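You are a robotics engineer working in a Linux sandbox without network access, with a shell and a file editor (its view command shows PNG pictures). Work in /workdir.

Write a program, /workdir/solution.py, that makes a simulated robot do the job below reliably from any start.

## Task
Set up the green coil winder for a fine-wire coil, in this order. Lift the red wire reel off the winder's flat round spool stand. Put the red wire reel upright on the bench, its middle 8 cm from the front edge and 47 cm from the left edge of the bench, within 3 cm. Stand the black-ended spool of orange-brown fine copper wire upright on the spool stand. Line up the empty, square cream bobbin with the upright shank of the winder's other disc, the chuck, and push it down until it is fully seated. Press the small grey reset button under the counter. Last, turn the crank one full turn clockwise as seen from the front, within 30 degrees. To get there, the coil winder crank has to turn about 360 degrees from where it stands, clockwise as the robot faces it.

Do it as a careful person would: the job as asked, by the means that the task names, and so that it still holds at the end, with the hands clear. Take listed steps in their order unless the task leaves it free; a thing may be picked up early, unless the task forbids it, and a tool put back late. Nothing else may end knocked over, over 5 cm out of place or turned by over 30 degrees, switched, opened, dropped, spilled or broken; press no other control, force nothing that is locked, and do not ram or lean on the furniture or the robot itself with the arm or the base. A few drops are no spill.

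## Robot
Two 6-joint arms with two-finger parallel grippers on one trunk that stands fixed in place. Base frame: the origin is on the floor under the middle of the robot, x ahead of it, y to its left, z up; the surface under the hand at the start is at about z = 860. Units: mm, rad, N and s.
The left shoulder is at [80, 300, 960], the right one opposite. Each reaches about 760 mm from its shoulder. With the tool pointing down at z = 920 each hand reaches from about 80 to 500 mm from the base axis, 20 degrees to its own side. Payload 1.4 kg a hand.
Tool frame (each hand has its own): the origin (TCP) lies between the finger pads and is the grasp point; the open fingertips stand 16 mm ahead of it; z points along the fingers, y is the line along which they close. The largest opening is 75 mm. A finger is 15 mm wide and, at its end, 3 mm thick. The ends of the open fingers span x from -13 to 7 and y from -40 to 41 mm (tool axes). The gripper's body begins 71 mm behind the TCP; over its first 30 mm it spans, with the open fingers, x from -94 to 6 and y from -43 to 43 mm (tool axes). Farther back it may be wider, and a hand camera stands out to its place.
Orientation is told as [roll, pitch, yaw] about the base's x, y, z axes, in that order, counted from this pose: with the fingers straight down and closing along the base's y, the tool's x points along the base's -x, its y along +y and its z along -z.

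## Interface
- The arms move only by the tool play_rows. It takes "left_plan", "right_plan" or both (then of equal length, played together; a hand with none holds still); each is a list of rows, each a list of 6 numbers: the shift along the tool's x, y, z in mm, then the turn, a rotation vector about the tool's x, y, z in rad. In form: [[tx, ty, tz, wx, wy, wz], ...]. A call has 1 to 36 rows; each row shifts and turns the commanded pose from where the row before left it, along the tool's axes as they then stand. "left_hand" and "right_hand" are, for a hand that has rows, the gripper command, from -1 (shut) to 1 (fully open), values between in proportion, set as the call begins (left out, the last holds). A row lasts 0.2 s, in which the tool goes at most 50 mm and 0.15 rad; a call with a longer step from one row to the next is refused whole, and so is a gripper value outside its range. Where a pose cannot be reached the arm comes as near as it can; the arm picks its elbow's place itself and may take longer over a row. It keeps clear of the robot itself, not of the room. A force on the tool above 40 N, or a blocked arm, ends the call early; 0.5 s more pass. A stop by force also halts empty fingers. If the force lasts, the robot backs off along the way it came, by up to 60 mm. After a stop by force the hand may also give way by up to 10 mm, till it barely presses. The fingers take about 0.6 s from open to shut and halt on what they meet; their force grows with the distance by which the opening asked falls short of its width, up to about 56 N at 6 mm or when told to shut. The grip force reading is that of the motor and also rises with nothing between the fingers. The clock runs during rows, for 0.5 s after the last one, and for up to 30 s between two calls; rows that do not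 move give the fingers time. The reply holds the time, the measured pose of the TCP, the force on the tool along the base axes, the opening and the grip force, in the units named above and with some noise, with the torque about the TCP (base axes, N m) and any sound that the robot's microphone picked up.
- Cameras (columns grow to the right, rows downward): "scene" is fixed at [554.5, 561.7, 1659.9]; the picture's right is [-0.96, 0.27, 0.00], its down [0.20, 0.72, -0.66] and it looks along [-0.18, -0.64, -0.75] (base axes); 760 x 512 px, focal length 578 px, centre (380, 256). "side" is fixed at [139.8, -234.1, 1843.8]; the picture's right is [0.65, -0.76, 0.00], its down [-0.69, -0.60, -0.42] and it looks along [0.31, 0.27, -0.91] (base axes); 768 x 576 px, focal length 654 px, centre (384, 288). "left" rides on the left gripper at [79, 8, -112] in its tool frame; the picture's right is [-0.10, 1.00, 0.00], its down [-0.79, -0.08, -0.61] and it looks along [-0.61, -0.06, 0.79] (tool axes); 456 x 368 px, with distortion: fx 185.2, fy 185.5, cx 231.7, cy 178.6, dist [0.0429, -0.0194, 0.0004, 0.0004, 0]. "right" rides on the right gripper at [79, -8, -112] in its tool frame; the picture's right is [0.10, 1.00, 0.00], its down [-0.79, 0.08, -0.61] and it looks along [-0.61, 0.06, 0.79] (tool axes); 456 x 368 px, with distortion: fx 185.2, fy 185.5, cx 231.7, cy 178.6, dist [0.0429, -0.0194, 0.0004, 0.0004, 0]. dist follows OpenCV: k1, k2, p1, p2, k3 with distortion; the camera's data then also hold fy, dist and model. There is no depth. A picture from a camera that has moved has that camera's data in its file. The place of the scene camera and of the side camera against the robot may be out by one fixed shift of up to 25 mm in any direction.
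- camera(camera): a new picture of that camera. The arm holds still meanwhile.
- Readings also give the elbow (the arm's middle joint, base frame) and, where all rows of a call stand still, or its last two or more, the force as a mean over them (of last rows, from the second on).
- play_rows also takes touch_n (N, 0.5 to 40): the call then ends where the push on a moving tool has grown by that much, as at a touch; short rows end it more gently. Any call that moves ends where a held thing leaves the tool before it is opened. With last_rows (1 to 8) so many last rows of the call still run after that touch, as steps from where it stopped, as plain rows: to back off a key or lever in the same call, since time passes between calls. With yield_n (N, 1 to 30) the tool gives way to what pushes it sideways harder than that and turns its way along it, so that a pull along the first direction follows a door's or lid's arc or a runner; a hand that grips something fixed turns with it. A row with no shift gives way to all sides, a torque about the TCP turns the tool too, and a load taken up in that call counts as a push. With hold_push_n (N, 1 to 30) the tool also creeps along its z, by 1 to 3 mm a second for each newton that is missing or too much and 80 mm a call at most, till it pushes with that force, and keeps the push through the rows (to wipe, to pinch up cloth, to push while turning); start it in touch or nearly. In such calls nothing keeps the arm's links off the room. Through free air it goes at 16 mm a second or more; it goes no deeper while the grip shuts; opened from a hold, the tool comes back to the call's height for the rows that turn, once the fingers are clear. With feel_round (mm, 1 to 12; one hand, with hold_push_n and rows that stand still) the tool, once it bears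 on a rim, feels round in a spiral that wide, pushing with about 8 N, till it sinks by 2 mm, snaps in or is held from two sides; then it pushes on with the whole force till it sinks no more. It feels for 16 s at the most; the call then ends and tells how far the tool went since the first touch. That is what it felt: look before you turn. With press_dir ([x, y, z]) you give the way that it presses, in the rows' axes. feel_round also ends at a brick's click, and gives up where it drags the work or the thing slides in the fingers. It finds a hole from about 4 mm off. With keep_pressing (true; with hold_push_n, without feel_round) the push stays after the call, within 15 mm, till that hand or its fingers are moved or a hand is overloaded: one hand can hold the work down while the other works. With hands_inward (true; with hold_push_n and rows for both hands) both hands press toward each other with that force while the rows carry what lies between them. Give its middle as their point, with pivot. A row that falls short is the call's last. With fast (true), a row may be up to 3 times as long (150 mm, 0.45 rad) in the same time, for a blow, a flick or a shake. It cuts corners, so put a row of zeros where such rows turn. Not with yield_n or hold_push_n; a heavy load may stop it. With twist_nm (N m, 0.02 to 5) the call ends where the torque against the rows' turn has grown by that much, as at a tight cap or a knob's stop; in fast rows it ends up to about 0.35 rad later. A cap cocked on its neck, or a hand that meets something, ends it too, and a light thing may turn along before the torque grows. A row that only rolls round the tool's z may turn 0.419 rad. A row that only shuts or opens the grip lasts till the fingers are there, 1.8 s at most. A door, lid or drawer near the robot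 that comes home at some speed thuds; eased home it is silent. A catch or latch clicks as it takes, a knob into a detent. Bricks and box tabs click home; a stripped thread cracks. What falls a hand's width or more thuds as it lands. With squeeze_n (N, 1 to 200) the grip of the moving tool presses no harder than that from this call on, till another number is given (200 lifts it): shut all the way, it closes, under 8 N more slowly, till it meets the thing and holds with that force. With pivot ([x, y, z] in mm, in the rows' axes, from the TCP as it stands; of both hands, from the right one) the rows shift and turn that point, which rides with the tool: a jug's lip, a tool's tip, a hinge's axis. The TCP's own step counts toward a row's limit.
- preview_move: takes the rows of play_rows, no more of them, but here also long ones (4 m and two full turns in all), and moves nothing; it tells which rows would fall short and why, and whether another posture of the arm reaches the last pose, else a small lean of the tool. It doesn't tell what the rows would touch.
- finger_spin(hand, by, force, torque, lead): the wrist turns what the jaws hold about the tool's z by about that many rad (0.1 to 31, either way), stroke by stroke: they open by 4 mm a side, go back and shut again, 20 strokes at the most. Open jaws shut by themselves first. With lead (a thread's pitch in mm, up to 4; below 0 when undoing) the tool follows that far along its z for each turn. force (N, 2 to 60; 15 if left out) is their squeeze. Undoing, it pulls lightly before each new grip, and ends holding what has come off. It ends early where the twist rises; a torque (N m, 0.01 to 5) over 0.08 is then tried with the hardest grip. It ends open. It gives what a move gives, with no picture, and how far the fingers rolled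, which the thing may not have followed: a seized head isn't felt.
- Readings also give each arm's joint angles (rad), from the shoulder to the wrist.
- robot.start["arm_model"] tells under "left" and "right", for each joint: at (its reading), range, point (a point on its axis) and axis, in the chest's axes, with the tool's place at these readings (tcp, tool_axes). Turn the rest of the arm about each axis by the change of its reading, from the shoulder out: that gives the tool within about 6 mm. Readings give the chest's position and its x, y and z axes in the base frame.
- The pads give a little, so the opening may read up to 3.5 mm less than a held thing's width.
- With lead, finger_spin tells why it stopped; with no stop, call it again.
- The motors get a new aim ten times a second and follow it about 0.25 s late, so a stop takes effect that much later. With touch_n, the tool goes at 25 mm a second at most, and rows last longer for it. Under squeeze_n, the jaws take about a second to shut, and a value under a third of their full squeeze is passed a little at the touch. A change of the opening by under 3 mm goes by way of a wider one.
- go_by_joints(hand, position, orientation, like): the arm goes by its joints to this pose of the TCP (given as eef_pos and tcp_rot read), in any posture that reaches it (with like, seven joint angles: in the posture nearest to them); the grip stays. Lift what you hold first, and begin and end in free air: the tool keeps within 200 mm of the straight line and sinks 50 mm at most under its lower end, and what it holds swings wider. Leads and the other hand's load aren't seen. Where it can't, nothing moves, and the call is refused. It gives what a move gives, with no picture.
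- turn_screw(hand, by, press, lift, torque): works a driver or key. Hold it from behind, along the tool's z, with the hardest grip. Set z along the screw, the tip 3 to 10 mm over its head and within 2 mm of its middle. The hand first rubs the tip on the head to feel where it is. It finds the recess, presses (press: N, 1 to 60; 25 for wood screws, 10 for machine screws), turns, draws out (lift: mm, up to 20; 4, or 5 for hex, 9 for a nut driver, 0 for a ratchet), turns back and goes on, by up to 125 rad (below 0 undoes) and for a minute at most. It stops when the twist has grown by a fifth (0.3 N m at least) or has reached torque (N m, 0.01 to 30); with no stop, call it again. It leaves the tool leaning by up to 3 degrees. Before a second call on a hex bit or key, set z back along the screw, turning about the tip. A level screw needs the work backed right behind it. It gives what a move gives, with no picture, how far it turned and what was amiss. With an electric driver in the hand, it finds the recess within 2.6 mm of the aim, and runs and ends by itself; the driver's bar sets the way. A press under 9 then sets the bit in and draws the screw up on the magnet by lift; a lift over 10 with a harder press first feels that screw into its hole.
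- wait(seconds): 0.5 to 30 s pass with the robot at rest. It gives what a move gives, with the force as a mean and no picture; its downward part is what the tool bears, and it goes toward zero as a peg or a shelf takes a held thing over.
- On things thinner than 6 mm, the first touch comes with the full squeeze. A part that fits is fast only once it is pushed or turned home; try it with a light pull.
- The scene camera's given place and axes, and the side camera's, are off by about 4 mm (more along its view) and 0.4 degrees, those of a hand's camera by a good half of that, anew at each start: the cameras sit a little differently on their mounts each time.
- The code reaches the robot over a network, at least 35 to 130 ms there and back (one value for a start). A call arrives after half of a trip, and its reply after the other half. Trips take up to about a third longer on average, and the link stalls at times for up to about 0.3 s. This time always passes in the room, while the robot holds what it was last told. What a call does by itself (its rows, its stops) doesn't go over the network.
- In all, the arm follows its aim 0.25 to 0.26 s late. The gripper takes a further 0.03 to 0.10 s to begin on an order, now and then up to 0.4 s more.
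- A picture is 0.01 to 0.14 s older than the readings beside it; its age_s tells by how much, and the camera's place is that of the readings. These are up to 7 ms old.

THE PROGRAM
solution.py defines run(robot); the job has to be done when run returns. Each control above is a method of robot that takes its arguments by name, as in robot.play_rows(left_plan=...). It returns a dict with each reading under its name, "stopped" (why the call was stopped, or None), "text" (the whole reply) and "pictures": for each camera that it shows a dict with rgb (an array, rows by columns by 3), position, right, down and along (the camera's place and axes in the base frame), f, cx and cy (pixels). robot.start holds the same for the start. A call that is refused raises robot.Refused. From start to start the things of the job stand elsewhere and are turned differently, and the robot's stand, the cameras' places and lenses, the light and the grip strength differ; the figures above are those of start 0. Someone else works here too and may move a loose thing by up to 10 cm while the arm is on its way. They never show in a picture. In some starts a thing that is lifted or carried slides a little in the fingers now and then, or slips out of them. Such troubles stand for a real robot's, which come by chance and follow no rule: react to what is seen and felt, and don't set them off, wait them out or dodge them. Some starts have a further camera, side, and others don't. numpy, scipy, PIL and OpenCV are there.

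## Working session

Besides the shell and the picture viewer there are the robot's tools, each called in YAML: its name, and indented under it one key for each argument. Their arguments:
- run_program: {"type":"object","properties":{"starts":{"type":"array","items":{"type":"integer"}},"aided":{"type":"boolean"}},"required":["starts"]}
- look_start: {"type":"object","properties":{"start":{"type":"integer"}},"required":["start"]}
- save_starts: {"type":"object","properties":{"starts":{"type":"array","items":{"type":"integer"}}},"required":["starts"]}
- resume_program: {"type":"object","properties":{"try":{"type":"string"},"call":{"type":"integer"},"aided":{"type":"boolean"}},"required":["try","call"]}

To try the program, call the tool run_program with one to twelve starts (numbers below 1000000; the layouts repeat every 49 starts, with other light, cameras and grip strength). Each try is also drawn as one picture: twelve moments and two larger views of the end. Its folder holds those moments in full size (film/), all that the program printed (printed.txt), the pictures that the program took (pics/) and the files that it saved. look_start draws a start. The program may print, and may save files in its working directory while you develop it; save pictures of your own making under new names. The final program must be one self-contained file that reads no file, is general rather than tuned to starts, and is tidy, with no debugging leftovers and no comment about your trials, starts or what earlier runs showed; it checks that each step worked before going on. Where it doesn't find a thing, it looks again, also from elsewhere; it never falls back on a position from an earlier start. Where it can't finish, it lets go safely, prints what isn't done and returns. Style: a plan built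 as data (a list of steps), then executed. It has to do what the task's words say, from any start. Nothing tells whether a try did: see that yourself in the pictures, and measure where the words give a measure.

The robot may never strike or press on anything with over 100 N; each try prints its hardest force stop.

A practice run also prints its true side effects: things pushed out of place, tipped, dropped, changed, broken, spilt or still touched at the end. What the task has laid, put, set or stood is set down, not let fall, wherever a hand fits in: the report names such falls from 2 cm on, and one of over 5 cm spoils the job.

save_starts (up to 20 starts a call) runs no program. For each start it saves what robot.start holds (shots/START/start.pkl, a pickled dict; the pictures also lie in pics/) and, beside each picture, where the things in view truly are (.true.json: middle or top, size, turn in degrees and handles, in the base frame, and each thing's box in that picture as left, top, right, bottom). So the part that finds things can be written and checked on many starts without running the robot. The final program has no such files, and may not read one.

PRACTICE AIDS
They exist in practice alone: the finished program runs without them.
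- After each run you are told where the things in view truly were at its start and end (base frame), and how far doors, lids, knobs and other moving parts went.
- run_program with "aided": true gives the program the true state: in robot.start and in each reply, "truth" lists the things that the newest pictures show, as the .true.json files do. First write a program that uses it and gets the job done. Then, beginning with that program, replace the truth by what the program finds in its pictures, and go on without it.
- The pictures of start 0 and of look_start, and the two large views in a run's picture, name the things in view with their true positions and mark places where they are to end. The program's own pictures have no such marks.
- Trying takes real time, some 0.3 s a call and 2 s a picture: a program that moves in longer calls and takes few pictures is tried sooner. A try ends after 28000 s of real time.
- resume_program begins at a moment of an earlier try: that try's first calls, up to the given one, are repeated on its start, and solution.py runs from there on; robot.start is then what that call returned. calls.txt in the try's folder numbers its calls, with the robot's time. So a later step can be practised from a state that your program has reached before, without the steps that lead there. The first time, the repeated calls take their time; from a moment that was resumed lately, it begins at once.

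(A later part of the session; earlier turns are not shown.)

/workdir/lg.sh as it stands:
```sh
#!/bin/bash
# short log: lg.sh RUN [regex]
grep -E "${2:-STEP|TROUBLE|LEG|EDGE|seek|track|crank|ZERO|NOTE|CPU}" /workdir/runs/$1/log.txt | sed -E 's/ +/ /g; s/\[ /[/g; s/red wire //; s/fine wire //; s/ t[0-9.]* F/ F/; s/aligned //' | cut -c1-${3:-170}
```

run_program:
  starts: [183,175,134,184,185,186,187,188,189,190,191,192]
  aided: true

```text
start 183: the program ran to its end; ended at 2092 s after 405 calls; force stops 0; side effects: none; picture: runs/030_start183/film.png
truly, at the start (base frame, mm): insulated wire reel middle [586.0, -153.0, 1001.0], turned 124.0 degrees; fine copper wire spool middle [456.0, -42.0, 885.0], turned 92.0 degrees; winder spool stand top [610.0, -155.0, 984.0], turned -90.0 degrees; coil bobbin middle [724.0, 48.0, 882.0], turned 54.0 degrees; winder chuck top [590.0, -20.0, 987.0], turned -90.0 degrees; coil winder reset button middle [507.0, -15.0, 898.0], slid to -0.0 (shut 0.0, open 3.0); coil winder crank middle [475.0, -140.0, 899.0], turned to -0.0 degrees (shut 0.0, open 360.0); new field coil middle [529.0, -470.0, 876.0], turned -90.0 degrees; winding bench left drawer middle [584.0, -300.0, 743.0], slid to 0.0 (shut 0.0, open 386.0); varnish tin middle [689.0, -470.0, 890.0], turned -90.0 degrees; coil winder spindle middle [590.0, -20.0, 986.0], turned to 0.0 degrees (shut 0.0, open 360.0); varnish brush middle [629.0, -580.0, 867.0], turned -170.0 degrees
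truly, at the end (base frame, mm): insulated wire reel middle [456.0, -267.0, 877.0], turned 124.0 degrees; fine copper wire spool middle [607.0, -155.0, 1009.0], turned 85.0 degrees; winder spool stand top [610.0, -155.0, 984.0], turned -90.0 degrees; coil bobbin middle [724.0, 48.0, 882.0], turned 54.0 degrees; winder chuck top [590.0, -20.0, 987.0], turned -90.0 degrees; coil winder reset button middle [507.0, -15.0, 898.0], slid to -0.0 (shut 0.0, open 3.0); coil winder crank middle [475.0, -140.0, 899.0], turned to -0.0 degrees (shut 0.0, open 360.0); new field coil middle [529.0, -470.0, 876.0], turned -90.0 degrees; winding bench left drawer middle [584.0, -300.0, 743.0], slid to 0.0 (shut 0.0, open 386.0)
truly, parts that move: coil winder reset button slides from 0 (shut) to 3 (open) mm: -0 at the start, -0 to -0 on the way, -0 at the end; coil winder crank turns from 0 (shut) to 360 (open) degrees: -0 at the start, -0 to -0 on the way, -0 at the end; winding bench left drawer slides from 0 (shut) to 386 (open) mm: 0 at the start, 0 to 0 on the way, 0 at the end; coil winder spindle turns from 0 (shut) to 360 (open) degrees: 0 at the start, 0 to 0 on the way, 0 at the end
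Trouble: the bobbin is not to be seen.
Trouble: the right arm was stopped: stopped in row 14 (right hand): the held thing left the tool; the commanded pose is now the measured one.
Trouble: no hand can carry the bobbin to its place.
Trouble: the bobbin is not to be seen.
Trouble: no hand can carry the bobbin to its place.
Trouble: the bobbin is not to be seen.
Trouble: the bobbin is not to be seen.
Trouble: the bobbin is not to be seen.
Trouble: the bobbin is not to be seen.
Trouble: the bobbin is not to be seen.
Trouble: the bobbin is not to be seen.
Trouble: the bobbin is not to be seen.
Not done: seat the bobbin on the chuck; press the reset button; turn the crank one full turn clockwise; take the hands clear and see that all still holds.

start 175: the program ran to its end; ended at 507 s after 195 calls; force stops 0; side effects: none; picture: runs/030_start175/film.png
truly, at the start (base frame, mm): insulated wire reel middle [606.0, -37.0, 1001.0], turned -156.0 degrees; fine copper wire spool middle [512.0, 269.0, 885.0], turned 86.0 degrees; winder spool stand top [610.0, -55.0, 984.0], turned -90.0 degrees; coil bobbin middle [705.0, 201.0, 882.0], turned 100.0 degrees; winder chuck top [590.0, 80.0, 987.0], turned -90.0 degrees; coil winder reset button middle [507.0, 85.0, 898.0], slid to -0.0 (shut 0.0, open 3.0); coil winder crank middle [475.0, -40.0, 899.0], turned to -0.0 degrees (shut 0.0, open 360.0); new field coil middle [529.0, -370.0, 876.0], turned -90.0 degrees; winding bench left drawer middle [584.0, -200.0, 743.0], slid to 0.0 (shut 0.0, open 386.0); varnish brush middle [629.0, -480.0, 867.0], turned -170.0 degrees; varnish tin middle [689.0, -370.0, 890.0], turned -90.0 degrees; coil winder spindle middle [590.0, 80.0, 986.0],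 turned to 0.0 degrees (shut 0.0, open 360.0)
truly, at the end (base frame, mm): insulated wire reel middle [460.0, -168.0, 877.0], turned -161.0 degrees; fine copper wire spool middle [608.0, -55.0, 1009.0], turned 53.0 degrees; winder spool stand top [610.0, -55.0, 984.0], turned -90.0 degrees; coil bobbin middle [592.0, 79.0, 1009.0], turned 107.0 degrees; winder chuck top [590.0, 80.0, 987.0], turned -74.0 degrees; coil winder reset button middle [507.0, 85.0, 898.0], slid to -0.0 (shut 0.0, open 3.0); coil winder crank middle [475.0, -39.0, 899.0], turned to 362.0 degrees (shut 0.0, open 360.0); new field coil middle [529.0, -370.0, 876.0], turned -90.0 degrees; coil winder spindle middle [590.0, 80.0, 986.0], turned to 2896.3 degrees (shut 0.0, open 360.0); varnish brush middle [629.0, -480.0, 867.0], turned -170.0 degrees
truly, parts that move: coil winder reset button slides from 0 (shut) to 3 (open) mm: -0 at the start, -0 to 3 on the way, -0 at the end; coil winder crank turns from 0 (shut) to 360 (open) degrees: -0 at the start, -0.2 to 362 on the way, 362 at the end; winding bench left drawer slides from 0 (shut) to 386 (open) mm: 0 at the start, 0 to 0 on the way, 0 at the end; coil winder spindle turns from 0 (shut) to 360 (open) degrees: 0 at the start, -1.7 to 2896.3 on the way, 2896.3 at the end
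The winder is set up.

start 134: the program ran to its end; ended at 347 s after 146 calls; force stops 0; side effects: none; picture: runs/030_start134/film.png
truly, at the start (base frame, mm): insulated wire reel middle [586.0, -153.0, 1001.0], turned 124.0 degrees; fine copper wire spool middle [456.0, -42.0, 885.0], turned 92.0 degrees; winder spool stand top [610.0, -155.0, 984.0], turned -90.0 degrees; coil bobbin middle [724.0, 48.0, 882.0], turned 54.0 degrees; winder chuck top [590.0, -20.0, 987.0], turned -90.0 degrees; coil winder reset button middle [507.0, -15.0, 898.0], slid to -0.0 (shut 0.0, open 3.0); coil winder crank middle [475.0, -140.0, 899.0], turned to -0.0 degrees (shut 0.0, open 360.0); new field coil middle [529.0, -470.0, 876.0], turned -90.0 degrees; winding bench left drawer middle [584.0, -300.0, 743.0], slid to 0.0 (shut 0.0, open 386.0); varnish tin middle [689.0, -470.0, 890.0], turned -90.0 degrees; coil winder spindle middle [590.0, -20.0, 986.0], turned to 0.0 degrees (shut 0.0, open 360.0); varnish brush middle [629.0, -580.0, 867.0], turned -170.0 degrees
truly, at the end (base frame, mm): insulated wire reel middle [457.0, -271.0, 877.0], turned 127.0 degrees; fine copper wire spool middle [608.0, -157.0, 1009.0], turned 84.0 degrees; winder spool stand top [610.0, -155.0, 984.0], turned -90.0 degrees; coil bobbin middle [589.0, -21.0, 1009.0], turned 114.0 degrees; winder chuck top [590.0, -20.0, 987.0], turned -63.0 degrees; coil winder reset button middle [507.0, -15.0, 898.0], slid to -0.0 (shut 0.0, open 3.0); coil winder crank middle [475.0, -138.0, 899.0], turned to 363.4 degrees (shut 0.0, open 360.0); new field coil middle [529.0, -470.0, 876.0], turned -90.0 degrees; winding bench left drawer middle [584.0, -300.0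, 743.0], slid to 0.0 (shut 0.0, open 386.0); coil winder spindle middle [590.0, -20.0, 986.0], turned to 2907.1 degrees (shut 0.0, open 360.0)
truly, parts that move: coil winder reset button slides from 0 (shut) to 3 (open) mm: -0 at the start, -0 to 3 on the way, -0 at the end; coil winder crank turns from 0 (shut) to 360 (open) degrees: -0 at the start, -0 to 363.4 on the way, 363.4 at the end; winding bench left drawer slides from 0 (shut) to 386 (open) mm: 0 at the start, 0 to 0 on the way, 0 at the end; coil winder spindle turns from 0 (shut) to 360 (open) degrees: 0 at the start, 0 to 2907.1 on the way, 2907.1 at the end
The winder is set up.

start 184: the program ran to its end; ended at 330 s after 148 calls; force stops 0; side effects: none; picture: runs/030_start184/film.png
truly, at the start (base frame, mm): insulated wire reel middle [604.0, -69.0, 1001.0], turned -65.0 degrees; fine copper wire spool middle [453.0, 112.0, 885.0], turned 77.0 degrees; winder spool stand top [610.0, -55.0, 984.0], turned -90.0 degrees; coil bobbin middle [431.0, 192.0, 882.0], turned -179.0 degrees; winder chuck top [590.0, 80.0, 987.0], turned -90.0 degrees; coil winder reset button middle [507.0, 85.0, 898.0], slid to -0.0 (shut 0.0, open 3.0); coil winder crank middle [475.0, -40.0, 899.0], turned to -0.0 degrees (shut 0.0, open 360.0); new field coil middle [435.0, -370.0, 876.0], turned -90.0 degrees; varnish brush middle [535.0, -480.0, 867.0], turned -170.0 degrees; varnish tin middle [595.0, -370.0, 890.0], turned -90.0 degrees; coil winder spindle middle [590.0, 80.0, 986.0], turned to 0.0 degrees (shut 0.0, open 360.0); winding bench left drawer middle [584.0, -200.0, 743.0], slid to 0.0 (shut 0.0, open 386.0)
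truly, at the end (base frame, mm): insulated wire reel middle [461.0, -166.0, 877.0], turned -72.0 degrees; fine copper wire spool middle [608.0, -57.0, 1009.0], turned 70.0 degrees; winder spool stand top [610.0, -55.0, 984.0], turned -90.0 degrees; coil bobbin middle [592.0, 79.0, 1009.0], turned -147.0 degrees; winder chuck top [590.0, 80.0, 987.0], turned -58.0 degrees; coil winder reset button middle [507.0, 85.0, 898.0], slid to -0.0 (shut 0.0, open 3.0); coil winder crank middle [475.0, -38.0, 899.0], turned to 364.0 degrees (shut 0.0, open 360.0); new field coil middle [435.0, -370.0, 876.0], turned -90.0 degrees; varnish brush middle [535.0, -480.0, 867.0], turned -170.0 degrees; varnish tin middle [595.0, -370.0, 890.0], turned -90.0 degrees; coil winder spindle middle [590.0, 80.0, 986.0], turned to 2912.1 degrees (shut 0.0, open 360.0)
truly, parts that move: coil winder reset button slides from 0 (shut) to 3 (open) mm: -0 at the start, -0 to 3 on the way, -0 at the end; coil winder crank turns from 0 (shut) to 360 (open) degrees: -0 at the start, -0.1 to 364 on the way, 364 at the end; coil winder spindle turns from 0 (shut) to 360 (open) degrees: 0 at the start, -1.2 to 2912.1 on the way, 2912.1 at the end; winding bench left drawer slides from 0 (shut) to 386 (open) mm: 0 at the start, 0 to 0 on the way, 0 at the end
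The winder is set up.

start 185: the program ran to its end; ended at 307 s after 135 calls; force stops 0; side effects: none; picture: runs/030_start185/film.png
truly, at the start (base frame, mm): insulated wire reel middle [565.0, -59.0, 1001.0], turned -23.0 degrees; fine copper wire spool middle [432.0, 192.0, 885.0], turned -52.0 degrees; winder spool stand top [610.0, -55.0, 984.0], turned -90.0 degrees; coil bobbin middle [596.0, 230.0, 882.0], turned 126.0 degrees; winder chuck top [590.0, 80.0, 987.0], turned -90.0 degrees; coil winder reset button middle [507.0, 85.0, 898.0], slid to -0.0 (shut 0.0, open 3.0); coil winder crank middle [475.0, -40.0, 899.0], turned to -0.0 degrees (shut 0.0, open 360.0); new field coil middle [490.0, -319.0, 876.0], turned -90.0 degrees; varnish brush middle [590.0, -429.0, 867.0], turned -170.0 degrees; varnish tin middle [650.0, -319.0, 890.0], turned -90.0 degrees; winding bench left drawer middle [584.0, -200.0, 743.0], slid to 0.0 (shut 0.0, open 386.0); coil winder spindle middle [590.0, 80.0, 986.0], turned to 0.0 degrees (shut 0.0, open 360.0)
truly, at the end (base frame, mm): insulated wire reel middle [459.0, -171.0, 877.0], turned -1.0 degrees; fine copper wire spool middle [610.0, -54.0, 1009.0], turned -74.0 degrees; winder spool stand top [610.0, -55.0, 984.0], turned -90.0 degrees; coil bobbin middle [590.0, 79.0, 1009.0], turned -159.0 degrees; winder chuck top [590.0, 80.0, 987.0], turned -66.0 degrees; coil winder reset button middle [507.0, 85.0, 898.0], slid to -0.0 (shut 0.0, open 3.0); coil winder crank middle [475.0, -38.0, 899.0], turned to 363.0 degrees (shut 0.0, open 360.0); new field coil middle [490.0, -319.0, 876.0], turned -90.0 degrees; varnish brush middle [590.0, -429.0, 867.0], turned -170.0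 degrees; coil winder spindle middle [590.0, 80.0, 986.0], turned to 2904.1 degrees (shut 0.0, open 360.0); varnish tin middle [650.0, -319.0, 890.0], turned -90.0 degrees
truly, parts that move: coil winder reset button slides from 0 (shut) to 3 (open) mm: -0 at the start, -0 to 3 on the way, -0 at the end; coil winder crank turns from 0 (shut) to 360 (open) degrees: -0 at the start, -0.1 to 363 on the way, 363 at the end; winding bench left drawer slides from 0 (shut) to 386 (open) mm: 0 at the start, 0 to 0 on the way, 0 at the end; coil winder spindle turns from 0 (shut) to 360 (open) degrees: 0 at the start, -0.7 to 2904.1 on the way, 2904.1 at the end
The winder is set up.

start 186: the program ran to its end; ended at 312 s after 136 calls; force stops 0; side effects: none; picture: runs/030_start186/film.png
truly, at the start (base frame, mm): insulated wire reel middle [623.0, -149.0, 1001.0], turned -104.0 degrees; fine copper wire spool middle [442.0, 156.0, 885.0], turned -71.0 degrees; winder spool stand top [610.0, -155.0, 984.0], turned -90.0 degrees; coil bobbin middle [560.0, 127.0, 882.0], turned -168.0 degrees; winder chuck top [590.0, -20.0, 987.0], turned -90.0 degrees; coil winder reset button middle [507.0, -15.0, 898.0], slid to -0.0 (shut 0.0, open 3.0); coil winder crank middle [475.0, -140.0, 899.0], turned to -0.0 degrees (shut 0.0, open 360.0); new field coil middle [441.0, -470.0, 876.0], turned -90.0 degrees; winding bench left drawer middle [584.0, -300.0, 743.0], slid to 0.0 (shut 0.0, open 386.0); varnish tin middle [601.0, -470.0, 890.0], turned -90.0 degrees; varnish brush middle [541.0, -580.0, 867.0], turned -170.0 degrees; coil winder spindle middle [590.0, -20.0, 986.0], turned to 0.0 degrees (shut 0.0, open 360.0)
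truly, at the end (base frame, mm): insulated wire reel middle [459.0, -270.0, 877.0], turned -104.0 degrees; fine copper wire spool middle [608.0, -155.0, 1009.0], turned -86.0 degrees; winder spool stand top [610.0, -155.0, 984.0], turned -90.0 degrees; coil bobbin middle [592.0, -21.0, 1009.0], turned -157.0 degrees; winder chuck top [590.0, -20.0, 987.0], turned -65.0 degrees; coil winder reset button middle [507.0, -15.0, 898.0], slid to -0.0 (shut 0.0, open 3.0); coil winder crank middle [475.0, -138.0, 899.0], turned to 363.1 degrees (shut 0.0, open 360.0); new field coil middle [441.0, -470.0, 876.0], turned -90.0 degrees; varnish tin middle [601.0, -470.0, 890.0], turned -90.0 degrees; varnish brush middle [541.0, -580.0, 867.0], turned -170.0 degrees
truly, parts that move: coil winder reset button slides from 0 (shut) to 3 (open) mm: -0 at the start, -0 to 3 on the way, -0 at the end; coil winder crank turns from 0 (shut) to 360 (open) degrees: -0 at the start, -0.1 to 363.1 on the way, 363.1 at the end; winding bench left drawer slides from 0 (shut) to 386 (open) mm: 0 at the start, 0 to 0 on the way, 0 at the end; coil winder spindle turns from 0 (shut) to 360 (open) degrees: 0 at the start, -1.1 to 2904.8 on the way, 2904.8 at the end
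The winder is set up.

start 187: the program ran to its end; ended at 360 s after 156 calls; force stops 0; side effects: none; picture: runs/030_start187/film.png
truly, at the start (base frame, mm): insulated wire reel middle [606.0, -173.0, 1001.0], turned -143.0 degrees; fine copper wire spool middle [445.0, 12.0, 885.0], turned -155.0 degrees; winder spool stand top [610.0, -155.0, 984.0], turned -90.0 degrees; coil bobbin middle [568.0, 122.0, 882.0], turned 47.0 degrees; winder chuck top [590.0, -20.0, 987.0], turned -90.0 degrees; coil winder reset button middle [507.0, -15.0, 898.0], slid to -0.0 (shut 0.0, open 3.0); coil winder crank middle [475.0, -140.0, 899.0], turned to -0.0 degrees (shut 0.0, open 360.0); new field coil middle [490.0, -431.0, 876.0], turned -90.0 degrees; winding bench left drawer middle [584.0, -300.0, 743.0], slid to 0.0 (shut 0.0, open 386.0); varnish tin middle [650.0, -431.0, 890.0], turned -90.0 degrees; varnish brush middle [590.0, -541.0, 867.0], turned -170.0 degrees; coil winder spindle middle [590.0, -20.0, 986.0], turned to 0.0 degrees (shut 0.0, open 360.0)
truly, at the end (base frame, mm): insulated wire reel middle [458.0, -268.0, 877.0], turned -152.0 degrees; fine copper wire spool middle [609.0, -155.0, 1009.0], turned -169.0 degrees; winder spool stand top [610.0, -155.0, 984.0], turned -90.0 degrees; coil bobbin middle [591.0, -22.0, 1009.0], turned 96.0 degrees; winder chuck top [590.0, -20.0, 987.0], turned -84.0 degrees; coil winder reset button middle [507.0, -15.0, 898.0], slid to -0.0 (shut 0.0, open 3.0); coil winder crank middle [475.0, -140.0, 899.0], turned to 360.8 degrees (shut 0.0, open 360.0); new field coil middle [490.0, -431.0, 876.0], turned -90.0 degrees; varnish brush middle [590.0, -541.0, 867.0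], turned -170.0 degrees; varnish tin middle [650.0, -431.0, 890.0], turned -90.0 degrees; winding bench left drawer middle [584.0, -300.0, 743.0], slid to 0.0 (shut 0.0, open 386.0)
truly, parts that move: coil winder reset button slides from 0 (shut) to 3 (open) mm: -0 at the start, -0 to 3 on the way, -0 at the end; coil winder crank turns from 0 (shut) to 360 (open) degrees: -0 at the start, -0.3 to 360.8 on the way, 360.8 at the end; winding bench left drawer slides from 0 (shut) to 386 (open) mm: 0 at the start, 0 to 0 on the way, 0 at the end; coil winder spindle turns from 0 (shut) to 360 (open) degrees: 0 at the start, -2.1 to 2886.3 on the way, 2886.3 at the end
The winder is set up.

start 188: the program ran to its end; ended at 315 s after 147 calls; force stops 0; side effects: none; picture: runs/030_start188/film.png
truly, at the start (base frame, mm): insulated wire reel middle [623.0, -13.0, 1001.0], turned -63.0 degrees; fine copper wire spool middle [441.0, 221.0, 885.0], turned -78.0 degrees; winder spool stand top [610.0, -5.0, 984.0], turned -90.0 degrees; coil bobbin middle [678.0, 290.0, 882.0], turned 78.0 degrees; winder chuck top [590.0, 130.0, 987.0], turned -90.0 degrees; coil winder reset button middle [507.0, 135.0, 898.0], slid to -0.0 (shut 0.0, open 3.0); coil winder crank middle [475.0, 10.0, 899.0], turned to -0.0 degrees (shut 0.0, open 360.0); new field coil middle [490.0, -280.0, 876.0], turned -90.0 degrees; varnish brush middle [590.0, -390.0, 867.0], turned -170.0 degrees; varnish tin middle [650.0, -280.0, 890.0], turned -90.0 degrees; winding bench left drawer middle [584.0, -150.0, 743.0], slid to 0.0 (shut 0.0, open 386.0); coil winder spindle middle [590.0, 130.0, 986.0], turned to 0.0 degrees (shut 0.0, open 360.0)
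truly, at the end (base frame, mm): insulated wire reel middle [457.0, -121.0, 877.0], turned -48.0 degrees; fine copper wire spool middle [609.0, -6.0, 1009.0], turned -94.0 degrees; winder spool stand top [610.0, -5.0, 984.0], turned -90.0 degrees; coil bobbin middle [591.0, 129.0, 1009.0], turned 102.0 degrees; winder chuck top [590.0, 130.0, 987.0], turned -78.0 degrees; coil winder reset button middle [507.0, 135.0, 898.0], slid to -0.0 (shut 0.0, open 3.0); coil winder crank middle [475.0, 11.0, 899.0], turned to 361.5 degrees (shut 0.0, open 360.0); new field coil middle [490.0, -280.0, 876.0], turned -90.0 degrees; varnish brush middle [590.0, -390.0, 867.0], turned -170.0 degrees; coil winder spindle middle [590.0, 130.0, 986.0], turned to 2892.4 degrees (shut 0.0, open 360.0); varnish tin middle [650.0, -280.0, 890.0], turned -90.0 degrees
truly, parts that move: coil winder reset button slides from 0 (shut) to 3 (open) mm: -0 at the start, -0 to 3 on the way, -0 at the end; coil winder crank turns from 0 (shut) to 360 (open) degrees: -0 at the start, -0.3 to 369.5 on the way, 361.5 at the end; winding bench left drawer slides from 0 (shut) to 386 (open) mm: 0 at the start, 0 to 0 on the way, 0 at the end; coil winder spindle turns from 0 (shut) to 360 (open) degrees: 0 at the start, -2.3 to 2956.3 on the way, 2892.4 at the end
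The winder is set up.

start 189: the program ran to its end; ended at 432 s after 169 calls; force stops 0; side effects: none; picture: runs/030_start189/film.png
truly, at the start (base frame, mm): insulated wire reel middle [596.0, -49.0, 1001.0], turned -24.0 degrees; fine copper wire spool middle [480.0, 233.0, 885.0], turned 52.0 degrees; winder spool stand top [610.0, -55.0, 984.0], turned -90.0 degrees; coil bobbin middle [570.0, 261.0, 882.0], turned 80.0 degrees; winder chuck top [590.0, 80.0, 987.0], turned -90.0 degrees; coil winder reset button middle [507.0, 85.0, 898.0], slid to -0.0 (shut 0.0, open 3.0); coil winder crank middle [475.0, -40.0, 899.0], turned to -0.0 degrees (shut 0.0, open 360.0); new field coil middle [490.0, -329.0, 876.0], turned -90.0 degrees; varnish brush middle [590.0, -439.0, 867.0], turned -170.0 degrees; varnish tin middle [650.0, -329.0, 890.0], turned -90.0 degrees; winding bench left drawer middle [584.0, -200.0, 743.0], slid to 0.0 (shut 0.0, open 386.0); coil winder spindle middle [590.0, 80.0, 986.0], turned to 0.0 degrees (shut 0.0, open 360.0)
truly, at the end (base frame, mm): insulated wire reel middle [458.0, -170.0, 877.0], turned -8.0 degrees; fine copper wire spool middle [609.0, -55.0, 1009.0], turned 38.0 degrees; winder spool stand top [610.0, -55.0, 984.0], turned -90.0 degrees; coil bobbin middle [591.0, 78.0, 1009.0], turned 80.0 degrees; winder chuck top [590.0, 80.0, 987.0], turned -101.0 degrees; coil winder reset button middle [507.0, 85.0, 898.0], slid to -0.0 (shut 0.0, open 3.0); coil winder crank middle [475.0, -41.0, 899.0], turned to 358.6 degrees (shut 0.0, open 360.0); new field coil middle [490.0, -329.0, 876.0], turned -90.0 degrees; varnish brush middle [590.0, -439.0, 867.0], turned -170.0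 degrees; coil winder spindle middle [590.0, 80.0, 986.0], turned to 2869.1 degrees (shut 0.0, open 360.0); varnish tin middle [650.0, -329.0, 890.0], turned -90.0 degrees
truly, parts that move: coil winder reset button slides from 0 (shut) to 3 (open) mm: -0 at the start, -0 to 2.2 on the way, -0 at the end; coil winder crank turns from 0 (shut) to 360 (open) degrees: -0 at the start, -0.1 to 358.6 on the way, 358.6 at the end; winding bench left drawer slides from 0 (shut) to 386 (open) mm: 0 at the start, 0 to 0 on the way, 0 at the end; coil winder spindle turns from 0 (shut) to 360 (open) degrees: 0 at the start, -0.6 to 2869.1 on the way, 2869.1 at the end
Trouble: the right arm was stopped: stopped in row 4 (right hand): the held thing left the tool; the commanded pose is now the measured one.
The winder is set up.

start 190: the program ran to its end; ended at 254 s after 97 calls; force stops 0; side effects: spool tipped; spool was dropped, not set down; insulated wire reel was let fall 15 cm into its place; picture: runs/030_start190/film.png
truly, at the start (base frame, mm): insulated wire reel middle [596.0, -55.0, 1001.0], turned 133.0 degrees; fine copper wire spool middle [440.0, 111.0, 885.0], turned -40.0 degrees; winder spool stand top [610.0, -55.0, 984.0], turned -90.0 degrees; coil bobbin middle [697.0, 254.0, 882.0], turned -34.0 degrees; winder chuck top [590.0, 80.0, 987.0], turned -90.0 degrees; coil winder reset button middle [507.0, 85.0, 898.0], slid to -0.0 (shut 0.0, open 3.0); coil winder crank middle [475.0, -40.0, 899.0], turned to -0.0 degrees (shut 0.0, open 360.0); new field coil middle [512.0, -370.0, 876.0], turned -90.0 degrees; winding bench left drawer middle [584.0, -200.0, 743.0], slid to 0.0 (shut 0.0, open 386.0); varnish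 brush middle [612.0, -480.0, 867.0], turned -170.0 degrees; varnish tin middle [672.0, -370.0, 890.0], turned -90.0 degrees; coil winder spindle middle [590.0, 80.0, 986.0], turned to 0.0 degrees (shut 0.0, open 360.0)
truly, at the end (base frame, mm): insulated wire reel middle [433.0, -160.0, 890.0], turned -151.0 degrees; winding bench top [710.0, -700.0, 860.0], turned -90.0 degrees; fine copper wire spool middle [440.0, 111.0, 885.0], turned -40.0 degrees; winder spool stand top [610.0, -55.0, 984.0], turned -90.0 degrees; coil bobbin middle [697.0, 254.0, 882.0], turned -34.0 degrees; winder chuck top [590.0, 80.0, 987.0], turned -90.0 degrees; coil winder reset button middle [507.0, 85.0, 898.0], slid to -0.0 (shut 0.0, open 3.0); coil winder crank middle [475.0, -40.0, 899.0], turned to -0.0 degrees (shut 0.0, open 360.0); new field coil middle [512.0, -370.0, 876.0], turned -90.0 degrees; varnish brush middle [612.0, -480.0, 867.0], turned -170.0 degrees; coil winder spindle middle [590.0, 80.0, 986.0], turned to 0.0 degrees (shut 0.0, open 360.0); varnish tin middle [672.0, -370.0, 890.0], turned -90.0 degrees; winding bench left drawer middle [584.0, -200.0, 743.0], slid to 0.0 (shut 0.0, open 386.0)
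truly, parts that move: coil winder reset button slides from 0 (shut) to 3 (open) mm: -0 at the start, -0 to -0 on the way, -0 at the end; coil winder crank turns from 0 (shut) to 360 (open) degrees: -0 at the start, -0 to -0 on the way, -0 at the end; winding bench left drawer slides from 0 (shut) to 386 (open) mm: 0 at the start, 0 to 0 on the way, 0 at the end; coil winder spindle turns from 0 (shut) to 360 (open) degrees: 0 at the start, 0 to 0 on the way, 0 at the end
Trouble: the right arm was stopped: stopped in row 7 (right hand): the held thing left the tool; the commanded pose is now the measured one.
Trouble: the right arm was stopped: stopped in row 12 (right hand): the held thing left the tool; the commanded pose is now the measured one.
Trouble: the right hand has no clear way.
Trouble: the right hand has no clear way.
Trouble: the right hand has no clear way.
Trouble: the right hand has no clear way.
Trouble: the right hand has no clear way.
Trouble: the right hand has no clear way.
Trouble: the right hand has no clear way.
Trouble: the right hand has no clear way.
Not done: put the red wire reel on the bench; stand the fine wire spool on the spool stand; seat the bobbin on the chuck; press the reset button; turn the crank one full turn clockwise; take the hands clear and see that all still holds.

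start 191: the program ran to its end; ended at 378 s after 154 calls; force stops 0; side effects: none; picture: runs/030_start191/film.png
truly, at the start (base frame, mm): insulated wire reel middle [565.0, -153.0, 1001.0], turned -151.0 degrees; fine copper wire spool middle [429.0, 162.0, 885.0], turned 0.0 degrees; winder spool stand top [610.0, -155.0, 984.0], turned -90.0 degrees; coil bobbin middle [522.0, 117.0, 882.0], turned 168.0 degrees; winder chuck top [590.0, -20.0, 987.0], turned -90.0 degrees; coil winder reset button middle [507.0, -15.0, 898.0], slid to -0.0 (shut 0.0, open 3.0); coil winder crank middle [475.0, -140.0, 899.0], turned to -0.0 degrees (shut 0.0, open 360.0); new field coil middle [521.0, -470.0, 876.0], turned -90.0 degrees; winding bench left drawer middle [584.0, -300.0, 743.0], slid to 0.0 (shut 0.0, open 386.0); varnish tin middle [681.0, -470.0, 890.0], turned -90.0 degrees; coil winder spindle middle [590.0, -20.0, 986.0], turned to 0.0 degrees (shut 0.0, open 360.0); varnish brush middle [621.0, -580.0, 867.0], turned -170.0 degrees
truly, at the end (base frame, mm): insulated wire reel middle [456.0, -271.0, 877.0], turned 163.0 degrees; winding bench top [710.0, -800.0, 860.0], turned -90.0 degrees; fine copper wire spool middle [609.0, -157.0, 1009.0], turned -15.0 degrees; winder spool stand top [610.0, -155.0, 984.0], turned -90.0 degrees; coil bobbin middle [591.0, -21.0, 1009.0], turned -153.0 degrees; winder chuck top [590.0, -20.0, 987.0], turned -64.0 degrees; coil winder reset button middle [507.0, -15.0, 898.0], slid to -0.0 (shut 0.0, open 3.0); coil winder crank middle [475.0, -138.0, 899.0], turned to 363.3 degrees (shut 0.0, open 360.0); new field coil middle [521.0, -470.0, 876.0], turned -90.0 degrees; winding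 bench left drawer middle [584.0, -300.0, 743.0], slid to 0.0 (shut 0.0, open 386.0)
truly, parts that move: coil winder reset button slides from 0 (shut) to 3 (open) mm: -0 at the start, -0 to 3 on the way, -0 at the end; coil winder crank turns from 0 (shut) to 360 (open) degrees: -0 at the start, -0.1 to 363.3 on the way, 363.3 at the end; winding bench left drawer slides from 0 (shut) to 386 (open) mm: 0 at the start, 0 to 0 on the way, 0 at the end; coil winder spindle turns from 0 (shut) to 360 (open) degrees: 0 at the start, -0.9 to 2906.3 on the way, 2906.3 at the end; blue component cabinet motors six volt drawer slides from 0 (shut) to 125 (open) mm: -0 at the start, -0 to -0 on the way, -0 at the end; blue component cabinet valves drawer slides from 0 (shut) to 125 (open) mm: -0 at the start, -0 to -0 on the way, -0 at the end; blue component cabinet tuners drawer slides from 0 (shut) to 125 (open) mm: 0 at the start, 0 to 0 on the way, 0 at the end
Trouble: the bobbin moved as the hand came.
The winder is set up.

start 192: the program ran to its end; ended at 340 s after 149 calls; force stops 0; side effects: none; picture: runs/030_start192/film.png
truly, at the start (base frame, mm): insulated wire reel middle [637.0, -53.0, 1001.0], turned -136.0 degrees; fine copper wire spool middle [411.0, 75.0, 885.0], turned -116.0 degrees; winder spool stand top [610.0, -55.0, 984.0], turned -90.0 degrees; coil bobbin middle [418.0, 256.0, 882.0], turned -27.0 degrees; winder chuck top [590.0, 80.0, 987.0], turned -90.0 degrees; coil winder reset button middle [507.0, 85.0, 898.0], slid to -0.0 (shut 0.0, open 3.0); coil winder crank middle [475.0, -40.0, 899.0], turned to -0.0 degrees (shut 0.0, open 360.0); new field coil middle [453.0, -370.0, 876.0], turned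 -90.0 degrees; varnish brush middle [553.0, -480.0, 867.0], turned -170.0 degrees; varnish tin middle [613.0, -370.0, 890.0], turned -90.0 degrees; winding bench left drawer middle [584.0, -200.0, 743.0], slid to 0.0 (shut 0.0, open 386.0); coil winder spindle middle [590.0, 80.0, 986.0], turned to 0.0 degrees (shut 0.0, open 360.0)
truly, at the end (base frame, mm): insulated wire reel middle [455.0, -169.0, 877.0], turned -170.0 degrees; winding bench top [710.0, -700.0, 860.0], turned -90.0 degrees; fine copper wire spool middle [609.0, -56.0, 1009.0], turned -123.0 degrees; winder spool stand top [610.0, -55.0, 984.0], turned -90.0 degrees; coil bobbin middle [592.0, 79.0, 1009.0], turned 15.0 degrees; winder chuck top [590.0, 80.0, 987.0], turned -73.0 degrees; coil winder reset button middle [507.0, 85.0, 898.0], slid to -0.0 (shut 0.0, open 3.0); coil winder crank middle [475.0, -39.0, 899.0], turned to 362.2 degrees (shut 0.0, open 360.0); new field coil middle [453.0, -370.0, 876.0], turned -90.0 degrees; varnish brush middle [553.0, -480.0, 867.0], turned -170.0 degrees; varnish tin middle [613.0, -370.0, 890.0], turned -90.0 degrees; coil winder spindle middle [590.0, 80.0, 986.0], turned to 2897.2 degrees (shut 0.0, open 360.0)
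truly, parts that move: coil winder reset button slides from 0 (shut) to 3 (open) mm: -0 at the start, -0 to 3 on the way, -0 at the end; coil winder crank turns from 0 (shut) to 360 (open) degrees: -0 at the start, -0 to 362.2 on the way, 362.2 at the end; winding bench left drawer slides from 0 (shut) to 386 (open) mm: 0 at the start, 0 to 0 on the way, 0 at the end; coil winder spindle turns from 0 (shut) to 360 (open) degrees: 0 at the start, -0.1 to 2897.2 on the way, 2897.2 at the end
The winder is set up.
```

```bash
cd /workdir && ./lg.sh 030_start189 "STEP|NOTE| go |open_to|look" 170 | grep -A16 "STEP press" | cut -c1-170; echo; ./lg.sh 030_start190 "STEP|TROUBLE|LEG|seek|track|NOTE| go |open_to|REGAIN" 215 | sed -n 12,60p | sed -E 's/\] \[[-0-9. ]*\] F/] F/'
```

```text
STEP press the reset button
 l open_to 0 F[3.8 -1.3 1. ] w0.1 g38.8
 l go 11 to [-156. 5. 42. -0. 58. 0.] miss [-1. 3.6 -2.8] [0.2 0.4 0. ] F[0.8 0.9 2.4] w0.1 g38.8 
 l look#37 True fix [0.9 0.4 1.3] [-0.1 0. 0.3] doubt 1.4
 l go 7 to [-116. 5. 42. 0. 58. 0.] miss [0.7 1.9 -1.8] [-0.1 -0.1 0.3] F[-3.1 1.8 0.2] w0.1 g39.1 
 l look#38 True fix [-1.5 -1.3 1. ] [0.1 -0. -0.2] doubt 1.2
 l go 5 to [-100. 5. 42. 0. 58. 0.] miss [-2.5 2.8 -3. ] [0.3 0.5 -0. ] F[-4.9 1.5 0.9] w0.1 g38.7 
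NOTE heard click
 l go 1 to [-100. 5. 42. -0. 58. 0.] miss [-1.1 3.1 -2.6] [0.5 0.6 0.3] F[-3.8 1.7 0.1] w0.1 g38.9 
 l go 7 to [-156. 5. 42. -0. 58. 0.] miss [0.2 2.5 -2.3] [0.1 0.1 0.5] F[2.5 -1.9 -1.5] w0.1 g38.4 
STEP turn the crank one full turn clockwise
 r open_to 42 F[0.3 -0.2 -0.6] w42.1 g0.1
 l go 17 to [-319.1 250. 199.5 -30.4 45. -0. ] miss [-1.2 1.9 -1.2] [0.2 0.4 0.4] F[0.7 -2.5 -3. ] w0.1 g38.7 
 r go 18 to [-180.8 -120. 63.7 -0. 65. 0. ] miss [-0.9 -1.1 -0.9] [-0.1 0.3 0.3] F[-1.1 -3.1 0.8] w42.1 g0.0 
 r look#39 True fix [0.4 1.1 -1. ] [0.1 -0.1 0.1] doubt 1.6
 r go 5 to [-159. -116.6 47.1 -0. 65. -15. ] miss [-2.8 -1.5 -2.8] [-0.8 0.7 0.3] F[-1.9 -2.1 0.6] w42.1 g0.0 
 r look#40 True fix [-1.1 2.6 -0.8] [0.1 -0.1 0.4] doubt 1.4

 r open_to 74 F[1.5 0.5 0.7] w75.1 g0.1
 r go 13 to [-131.7 -226.5 197.2 9.6 55.3 -0.9] miss [-1.1 -0.3 -1.1] F[-2.3 -2.8 0.1] w75.1 g0.1 
 r go 8 to [-43.6 -135.2 196.2 -0. 59.2 0. ] miss [-0.5 -0.4 -1.2] F[-5.4 -4.4 -3.4] w75.1 g0.1 
 track reel sup 0.70 n 99 like 0.68 [7.9 -135. 142. ] yaw 0.1 lean 0.8 moved [0.2 0.2 1.1] TRUE mid [6. -135. 141.] yaw 133.0 tilt 0
 r go 4 to [-17.7 -135.1 174.4 -0. 59.2 0. ] miss [-0.9 0.2 -2.7] F[-4.7 -3.4 -1. ] w75.1 g0.1 
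 r go 1 to [-17.7 -135.1 174.4 -0. 59.2 0. ] miss [-1. -0.3 -2.9] F[-4.1 -2.3 -1.1] w75.1 g0.1 
 r go 1 to [-17.7 -135.1 174.4 -0. 59.2 0. ] miss [1. 0.1 -0.7] F[-0.7 -0.5 -0.5] w75.1 g0.0 
 r go 5 to [8.1 -135.1 151.5 -0. 59.2 0. ] miss [-0.2 0.9 0.4] F[-5.5 -3.8 -0.9] w75.1 g0.0 
 track reel sup 0.65 n 126 like 0.62 [7.6 -134.9 142.4] yaw 0.1 lean 0.4 moved [-0.3 0.2 0.3] TRUE mid [6. -135. 141.] yaw 133.0 tilt 0
 r go 1 to [7.7 -134.9 151.9 -0. 59.2 0. ] miss [-0.2 1.8 -0.7] F[-1.3 0.9 0.8] w75.1 g0.0 
 r open_to 0 F[-3.6 -1.4 0.6] w57.9 g57.4
 r go 1 to [7.7 -133.5 150.9 0. 59.2 -0.1] miss [-0.4 -0.3 0.5] F[-4. -2.4 -1.7] w57.9 g57.7 
REGAIN [-0.8 -0.4 6.4]
TROUBLE the right arm was stopped: stopped in row 7 (right hand): the held thing left the tool; the commanded pose is now the measured one
TROUBLE the reel is not between the fingers
 r go 1 to [6.2 -134.1 183.6 0.1 59.2 -0.1] miss [0.1 0.2 -1. ] F[0.7 1.4 1.4] w0.0 g39.3 
 r open_to 20 F[-1. -1.2 -1.7] w19.9 g0.0
 r go 12 to [-45.1 -133.9 228.3 0.2 59.2 -0.2] miss [0.6 -0.2 -1.8] F[5.2 2.3 2. ] w19.9 g0.0 
 r go 19 to [-311.7 -409.9 186.7 29.9 45. 0. ] miss [0.6 -0.3 -1.4] F[0.1 3.1 -1.9] w19.9 g0.1 
seek reel [3.4 -136.3 140.9] yaw -0.0 lean 0.6 TRUE mid [2. -136. 141.] yaw 136.0 tilt 0
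LEG reel right cost 1.5 hand [0. -0. 9.5 -0. 55. 0. ] grasp [3.4 -136.3 150.4 -0. 54.7 0.5] leave [-131.5 -251.1 27. 7.5 55. 0. ] to [-131.5 -251.1 17.5] yaw 0.0 lean 0.0
 r open_to 74 F[0.5 0.7 -0.3] w74.8 g0.1
 r go 19 to [-45.5 -136.7 200. -0. 54.7 0.5] miss [0.5 -1.2 -2.2] F[-2.6 -2.6 -1.2] w74.8 g0.0 
 track reel sup 0.81 n 115 like 0.79 [3.3 -135.8 142.3] yaw 0.0 lean 0.4 moved [-0.1 0.5 1.5] TRUE mid [2. -136. 141.] yaw 136.0 tilt 0
 r go 4 to [-21.2 -136. 176.6 -0. 54.7 0.5] miss [0.4 -0.1 -1.7] F[-4. -1.7 -2.5] w74.8 g0.0 
 r go 5 to [3.3 -135.9 151.8 -0. 54.7 0.5] miss [0.7 0.6 -1.2] F[0.6 1.2 0.9] w74.8 g0.1 
 track reel sup 0.71 n 135 like 0.69 [2.6 -135.5 142.4] yaw 0.0 lean 0.6 moved [-0.7 0.2 0.1] TRUE mid [2. -136. 141.] yaw 136.0 tilt 0
 r go 1 to [2.6 -135.6 151.9 -0. 54.7 0.5] miss [0. 0.4 -2.4] F[-1.4 -0.1 0.1] w74.8 g0.1 
 r open_to 0 F[-5.4 -2.7 0.1] w57.6 g57.9
 r go 1 to [2.7 -135.4 149.4 0.1 54.2 0.4] miss [-0.2 -0.3 0.6] F[-4.9 -1.9 -0.9] w57.6 g58.1 
 r go 6 to [2.7 -135.4 181.4 0.1 54.2 0.4] miss [-2.9 -2.4 -5.6] F[-6.1 -3.9 -5.1] w57.6 g57.9 
 r go 1 to [2.7 -135.4 181.4 0.1 54.2 0.4] miss [-2.6 -1.1 -1.6] F[2.9 3. -3.2] w57.6 g58.2 
 track reel sup 0.74 n 104 like 0.72 [-0. -137.1 172.1] yaw 0.2 lean 1.8 moved [1.2 0.2 0.5] TRUE mid [-1. -137. 170.] yaw 136.0 tilt 1
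LEG reel right cost 0.9 hand [-1.2 -0.1 6.4 0.1 54.9 0.6] grasp [-0.9 -137.5 178.5 22.8 53.1 0.6] leave [-132.7 -251.4 23.9 7.6 54.9 0.6] to [-131.5 -251.1 17.5] yaw 0.0 lean 0.0
NOTE heard thud
REGAIN [-1.9 -1.4 0.2]
TROUBLE the right arm was stopped: stopped in row 12 (right hand): the held thing left the tool; the commanded pose is now the measured one
TROUBLE the reel is not between the fingers
 r go 1 to [-131.4 -225.3 131.5 4.4 53.7 0.8] miss [0.1 -0.1 -0. ] F[-0.2 -0.5 -0.8] w0.0 g44.8 
 r open_to 20 F[0.8 -0.4 0.4] w19.7 g0.1
 r go 12 to [-179.5 -229.7 182. 4.4 53.7 0.8] miss [0.5 0.1 -0.3] F[1.4 -0.8 -1.5] w19.7 g0.1 
 r go 12 to [-311.7 -409.9 186.7 29.9 45. 0. ] miss [-1.1 0.3 -1.9] F[-0.7 2.4 -2.6] w19.7 g0.1 
seek reel [-128.6 -294.2 17.5] yaw 146.5 lean 179.9 TRUE mid [-130. -293. 17.] yaw -149.0 tilt 180
LEG reel right cost 4.8 hand [-0. -0. -9.5 180. -105. 0. ] grasp [-128.6 -294.2 27. -15. 75.1 -0. ] leave [-151.7 -188.2 29.7 -60. -15. 7.5] to [-156.5 -180. 29.7] yaw 120.0 lean 90.0
 r open_to 74 F[0.4 0. -0.2] w75.1 g0.1
 r go 8 to [-205.2 -299.9 138.8 0.6 61.4 -1.6] miss [-1.3 0.3 -0.3] F[-0.4 -0.7 2.4] w75.1 g0.0 
 r go 6 to [-184.6 -279.1 57.4 -15. 75.1 -0. ] miss [-1.7 -0.7 -2.4] F[0.6 -1.2 2.4] w75.1 g0.0 
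 track reel sup 0.80 n 112 like 0.78 [-131. -296.4 16.8] yaw 156.3 lean 179.6 moved [-2.4 -2.3 -0.7] TRUE mid [-130. -293. 17.] yaw -149.0 tilt 180
 r go 4 to [-159. -288.9 41.5 -15. 75.1 -0. ] miss [-0.2 -0.6 -1.1] F[-2.9 -0.2 1.9] w75.1 g0.1 
```

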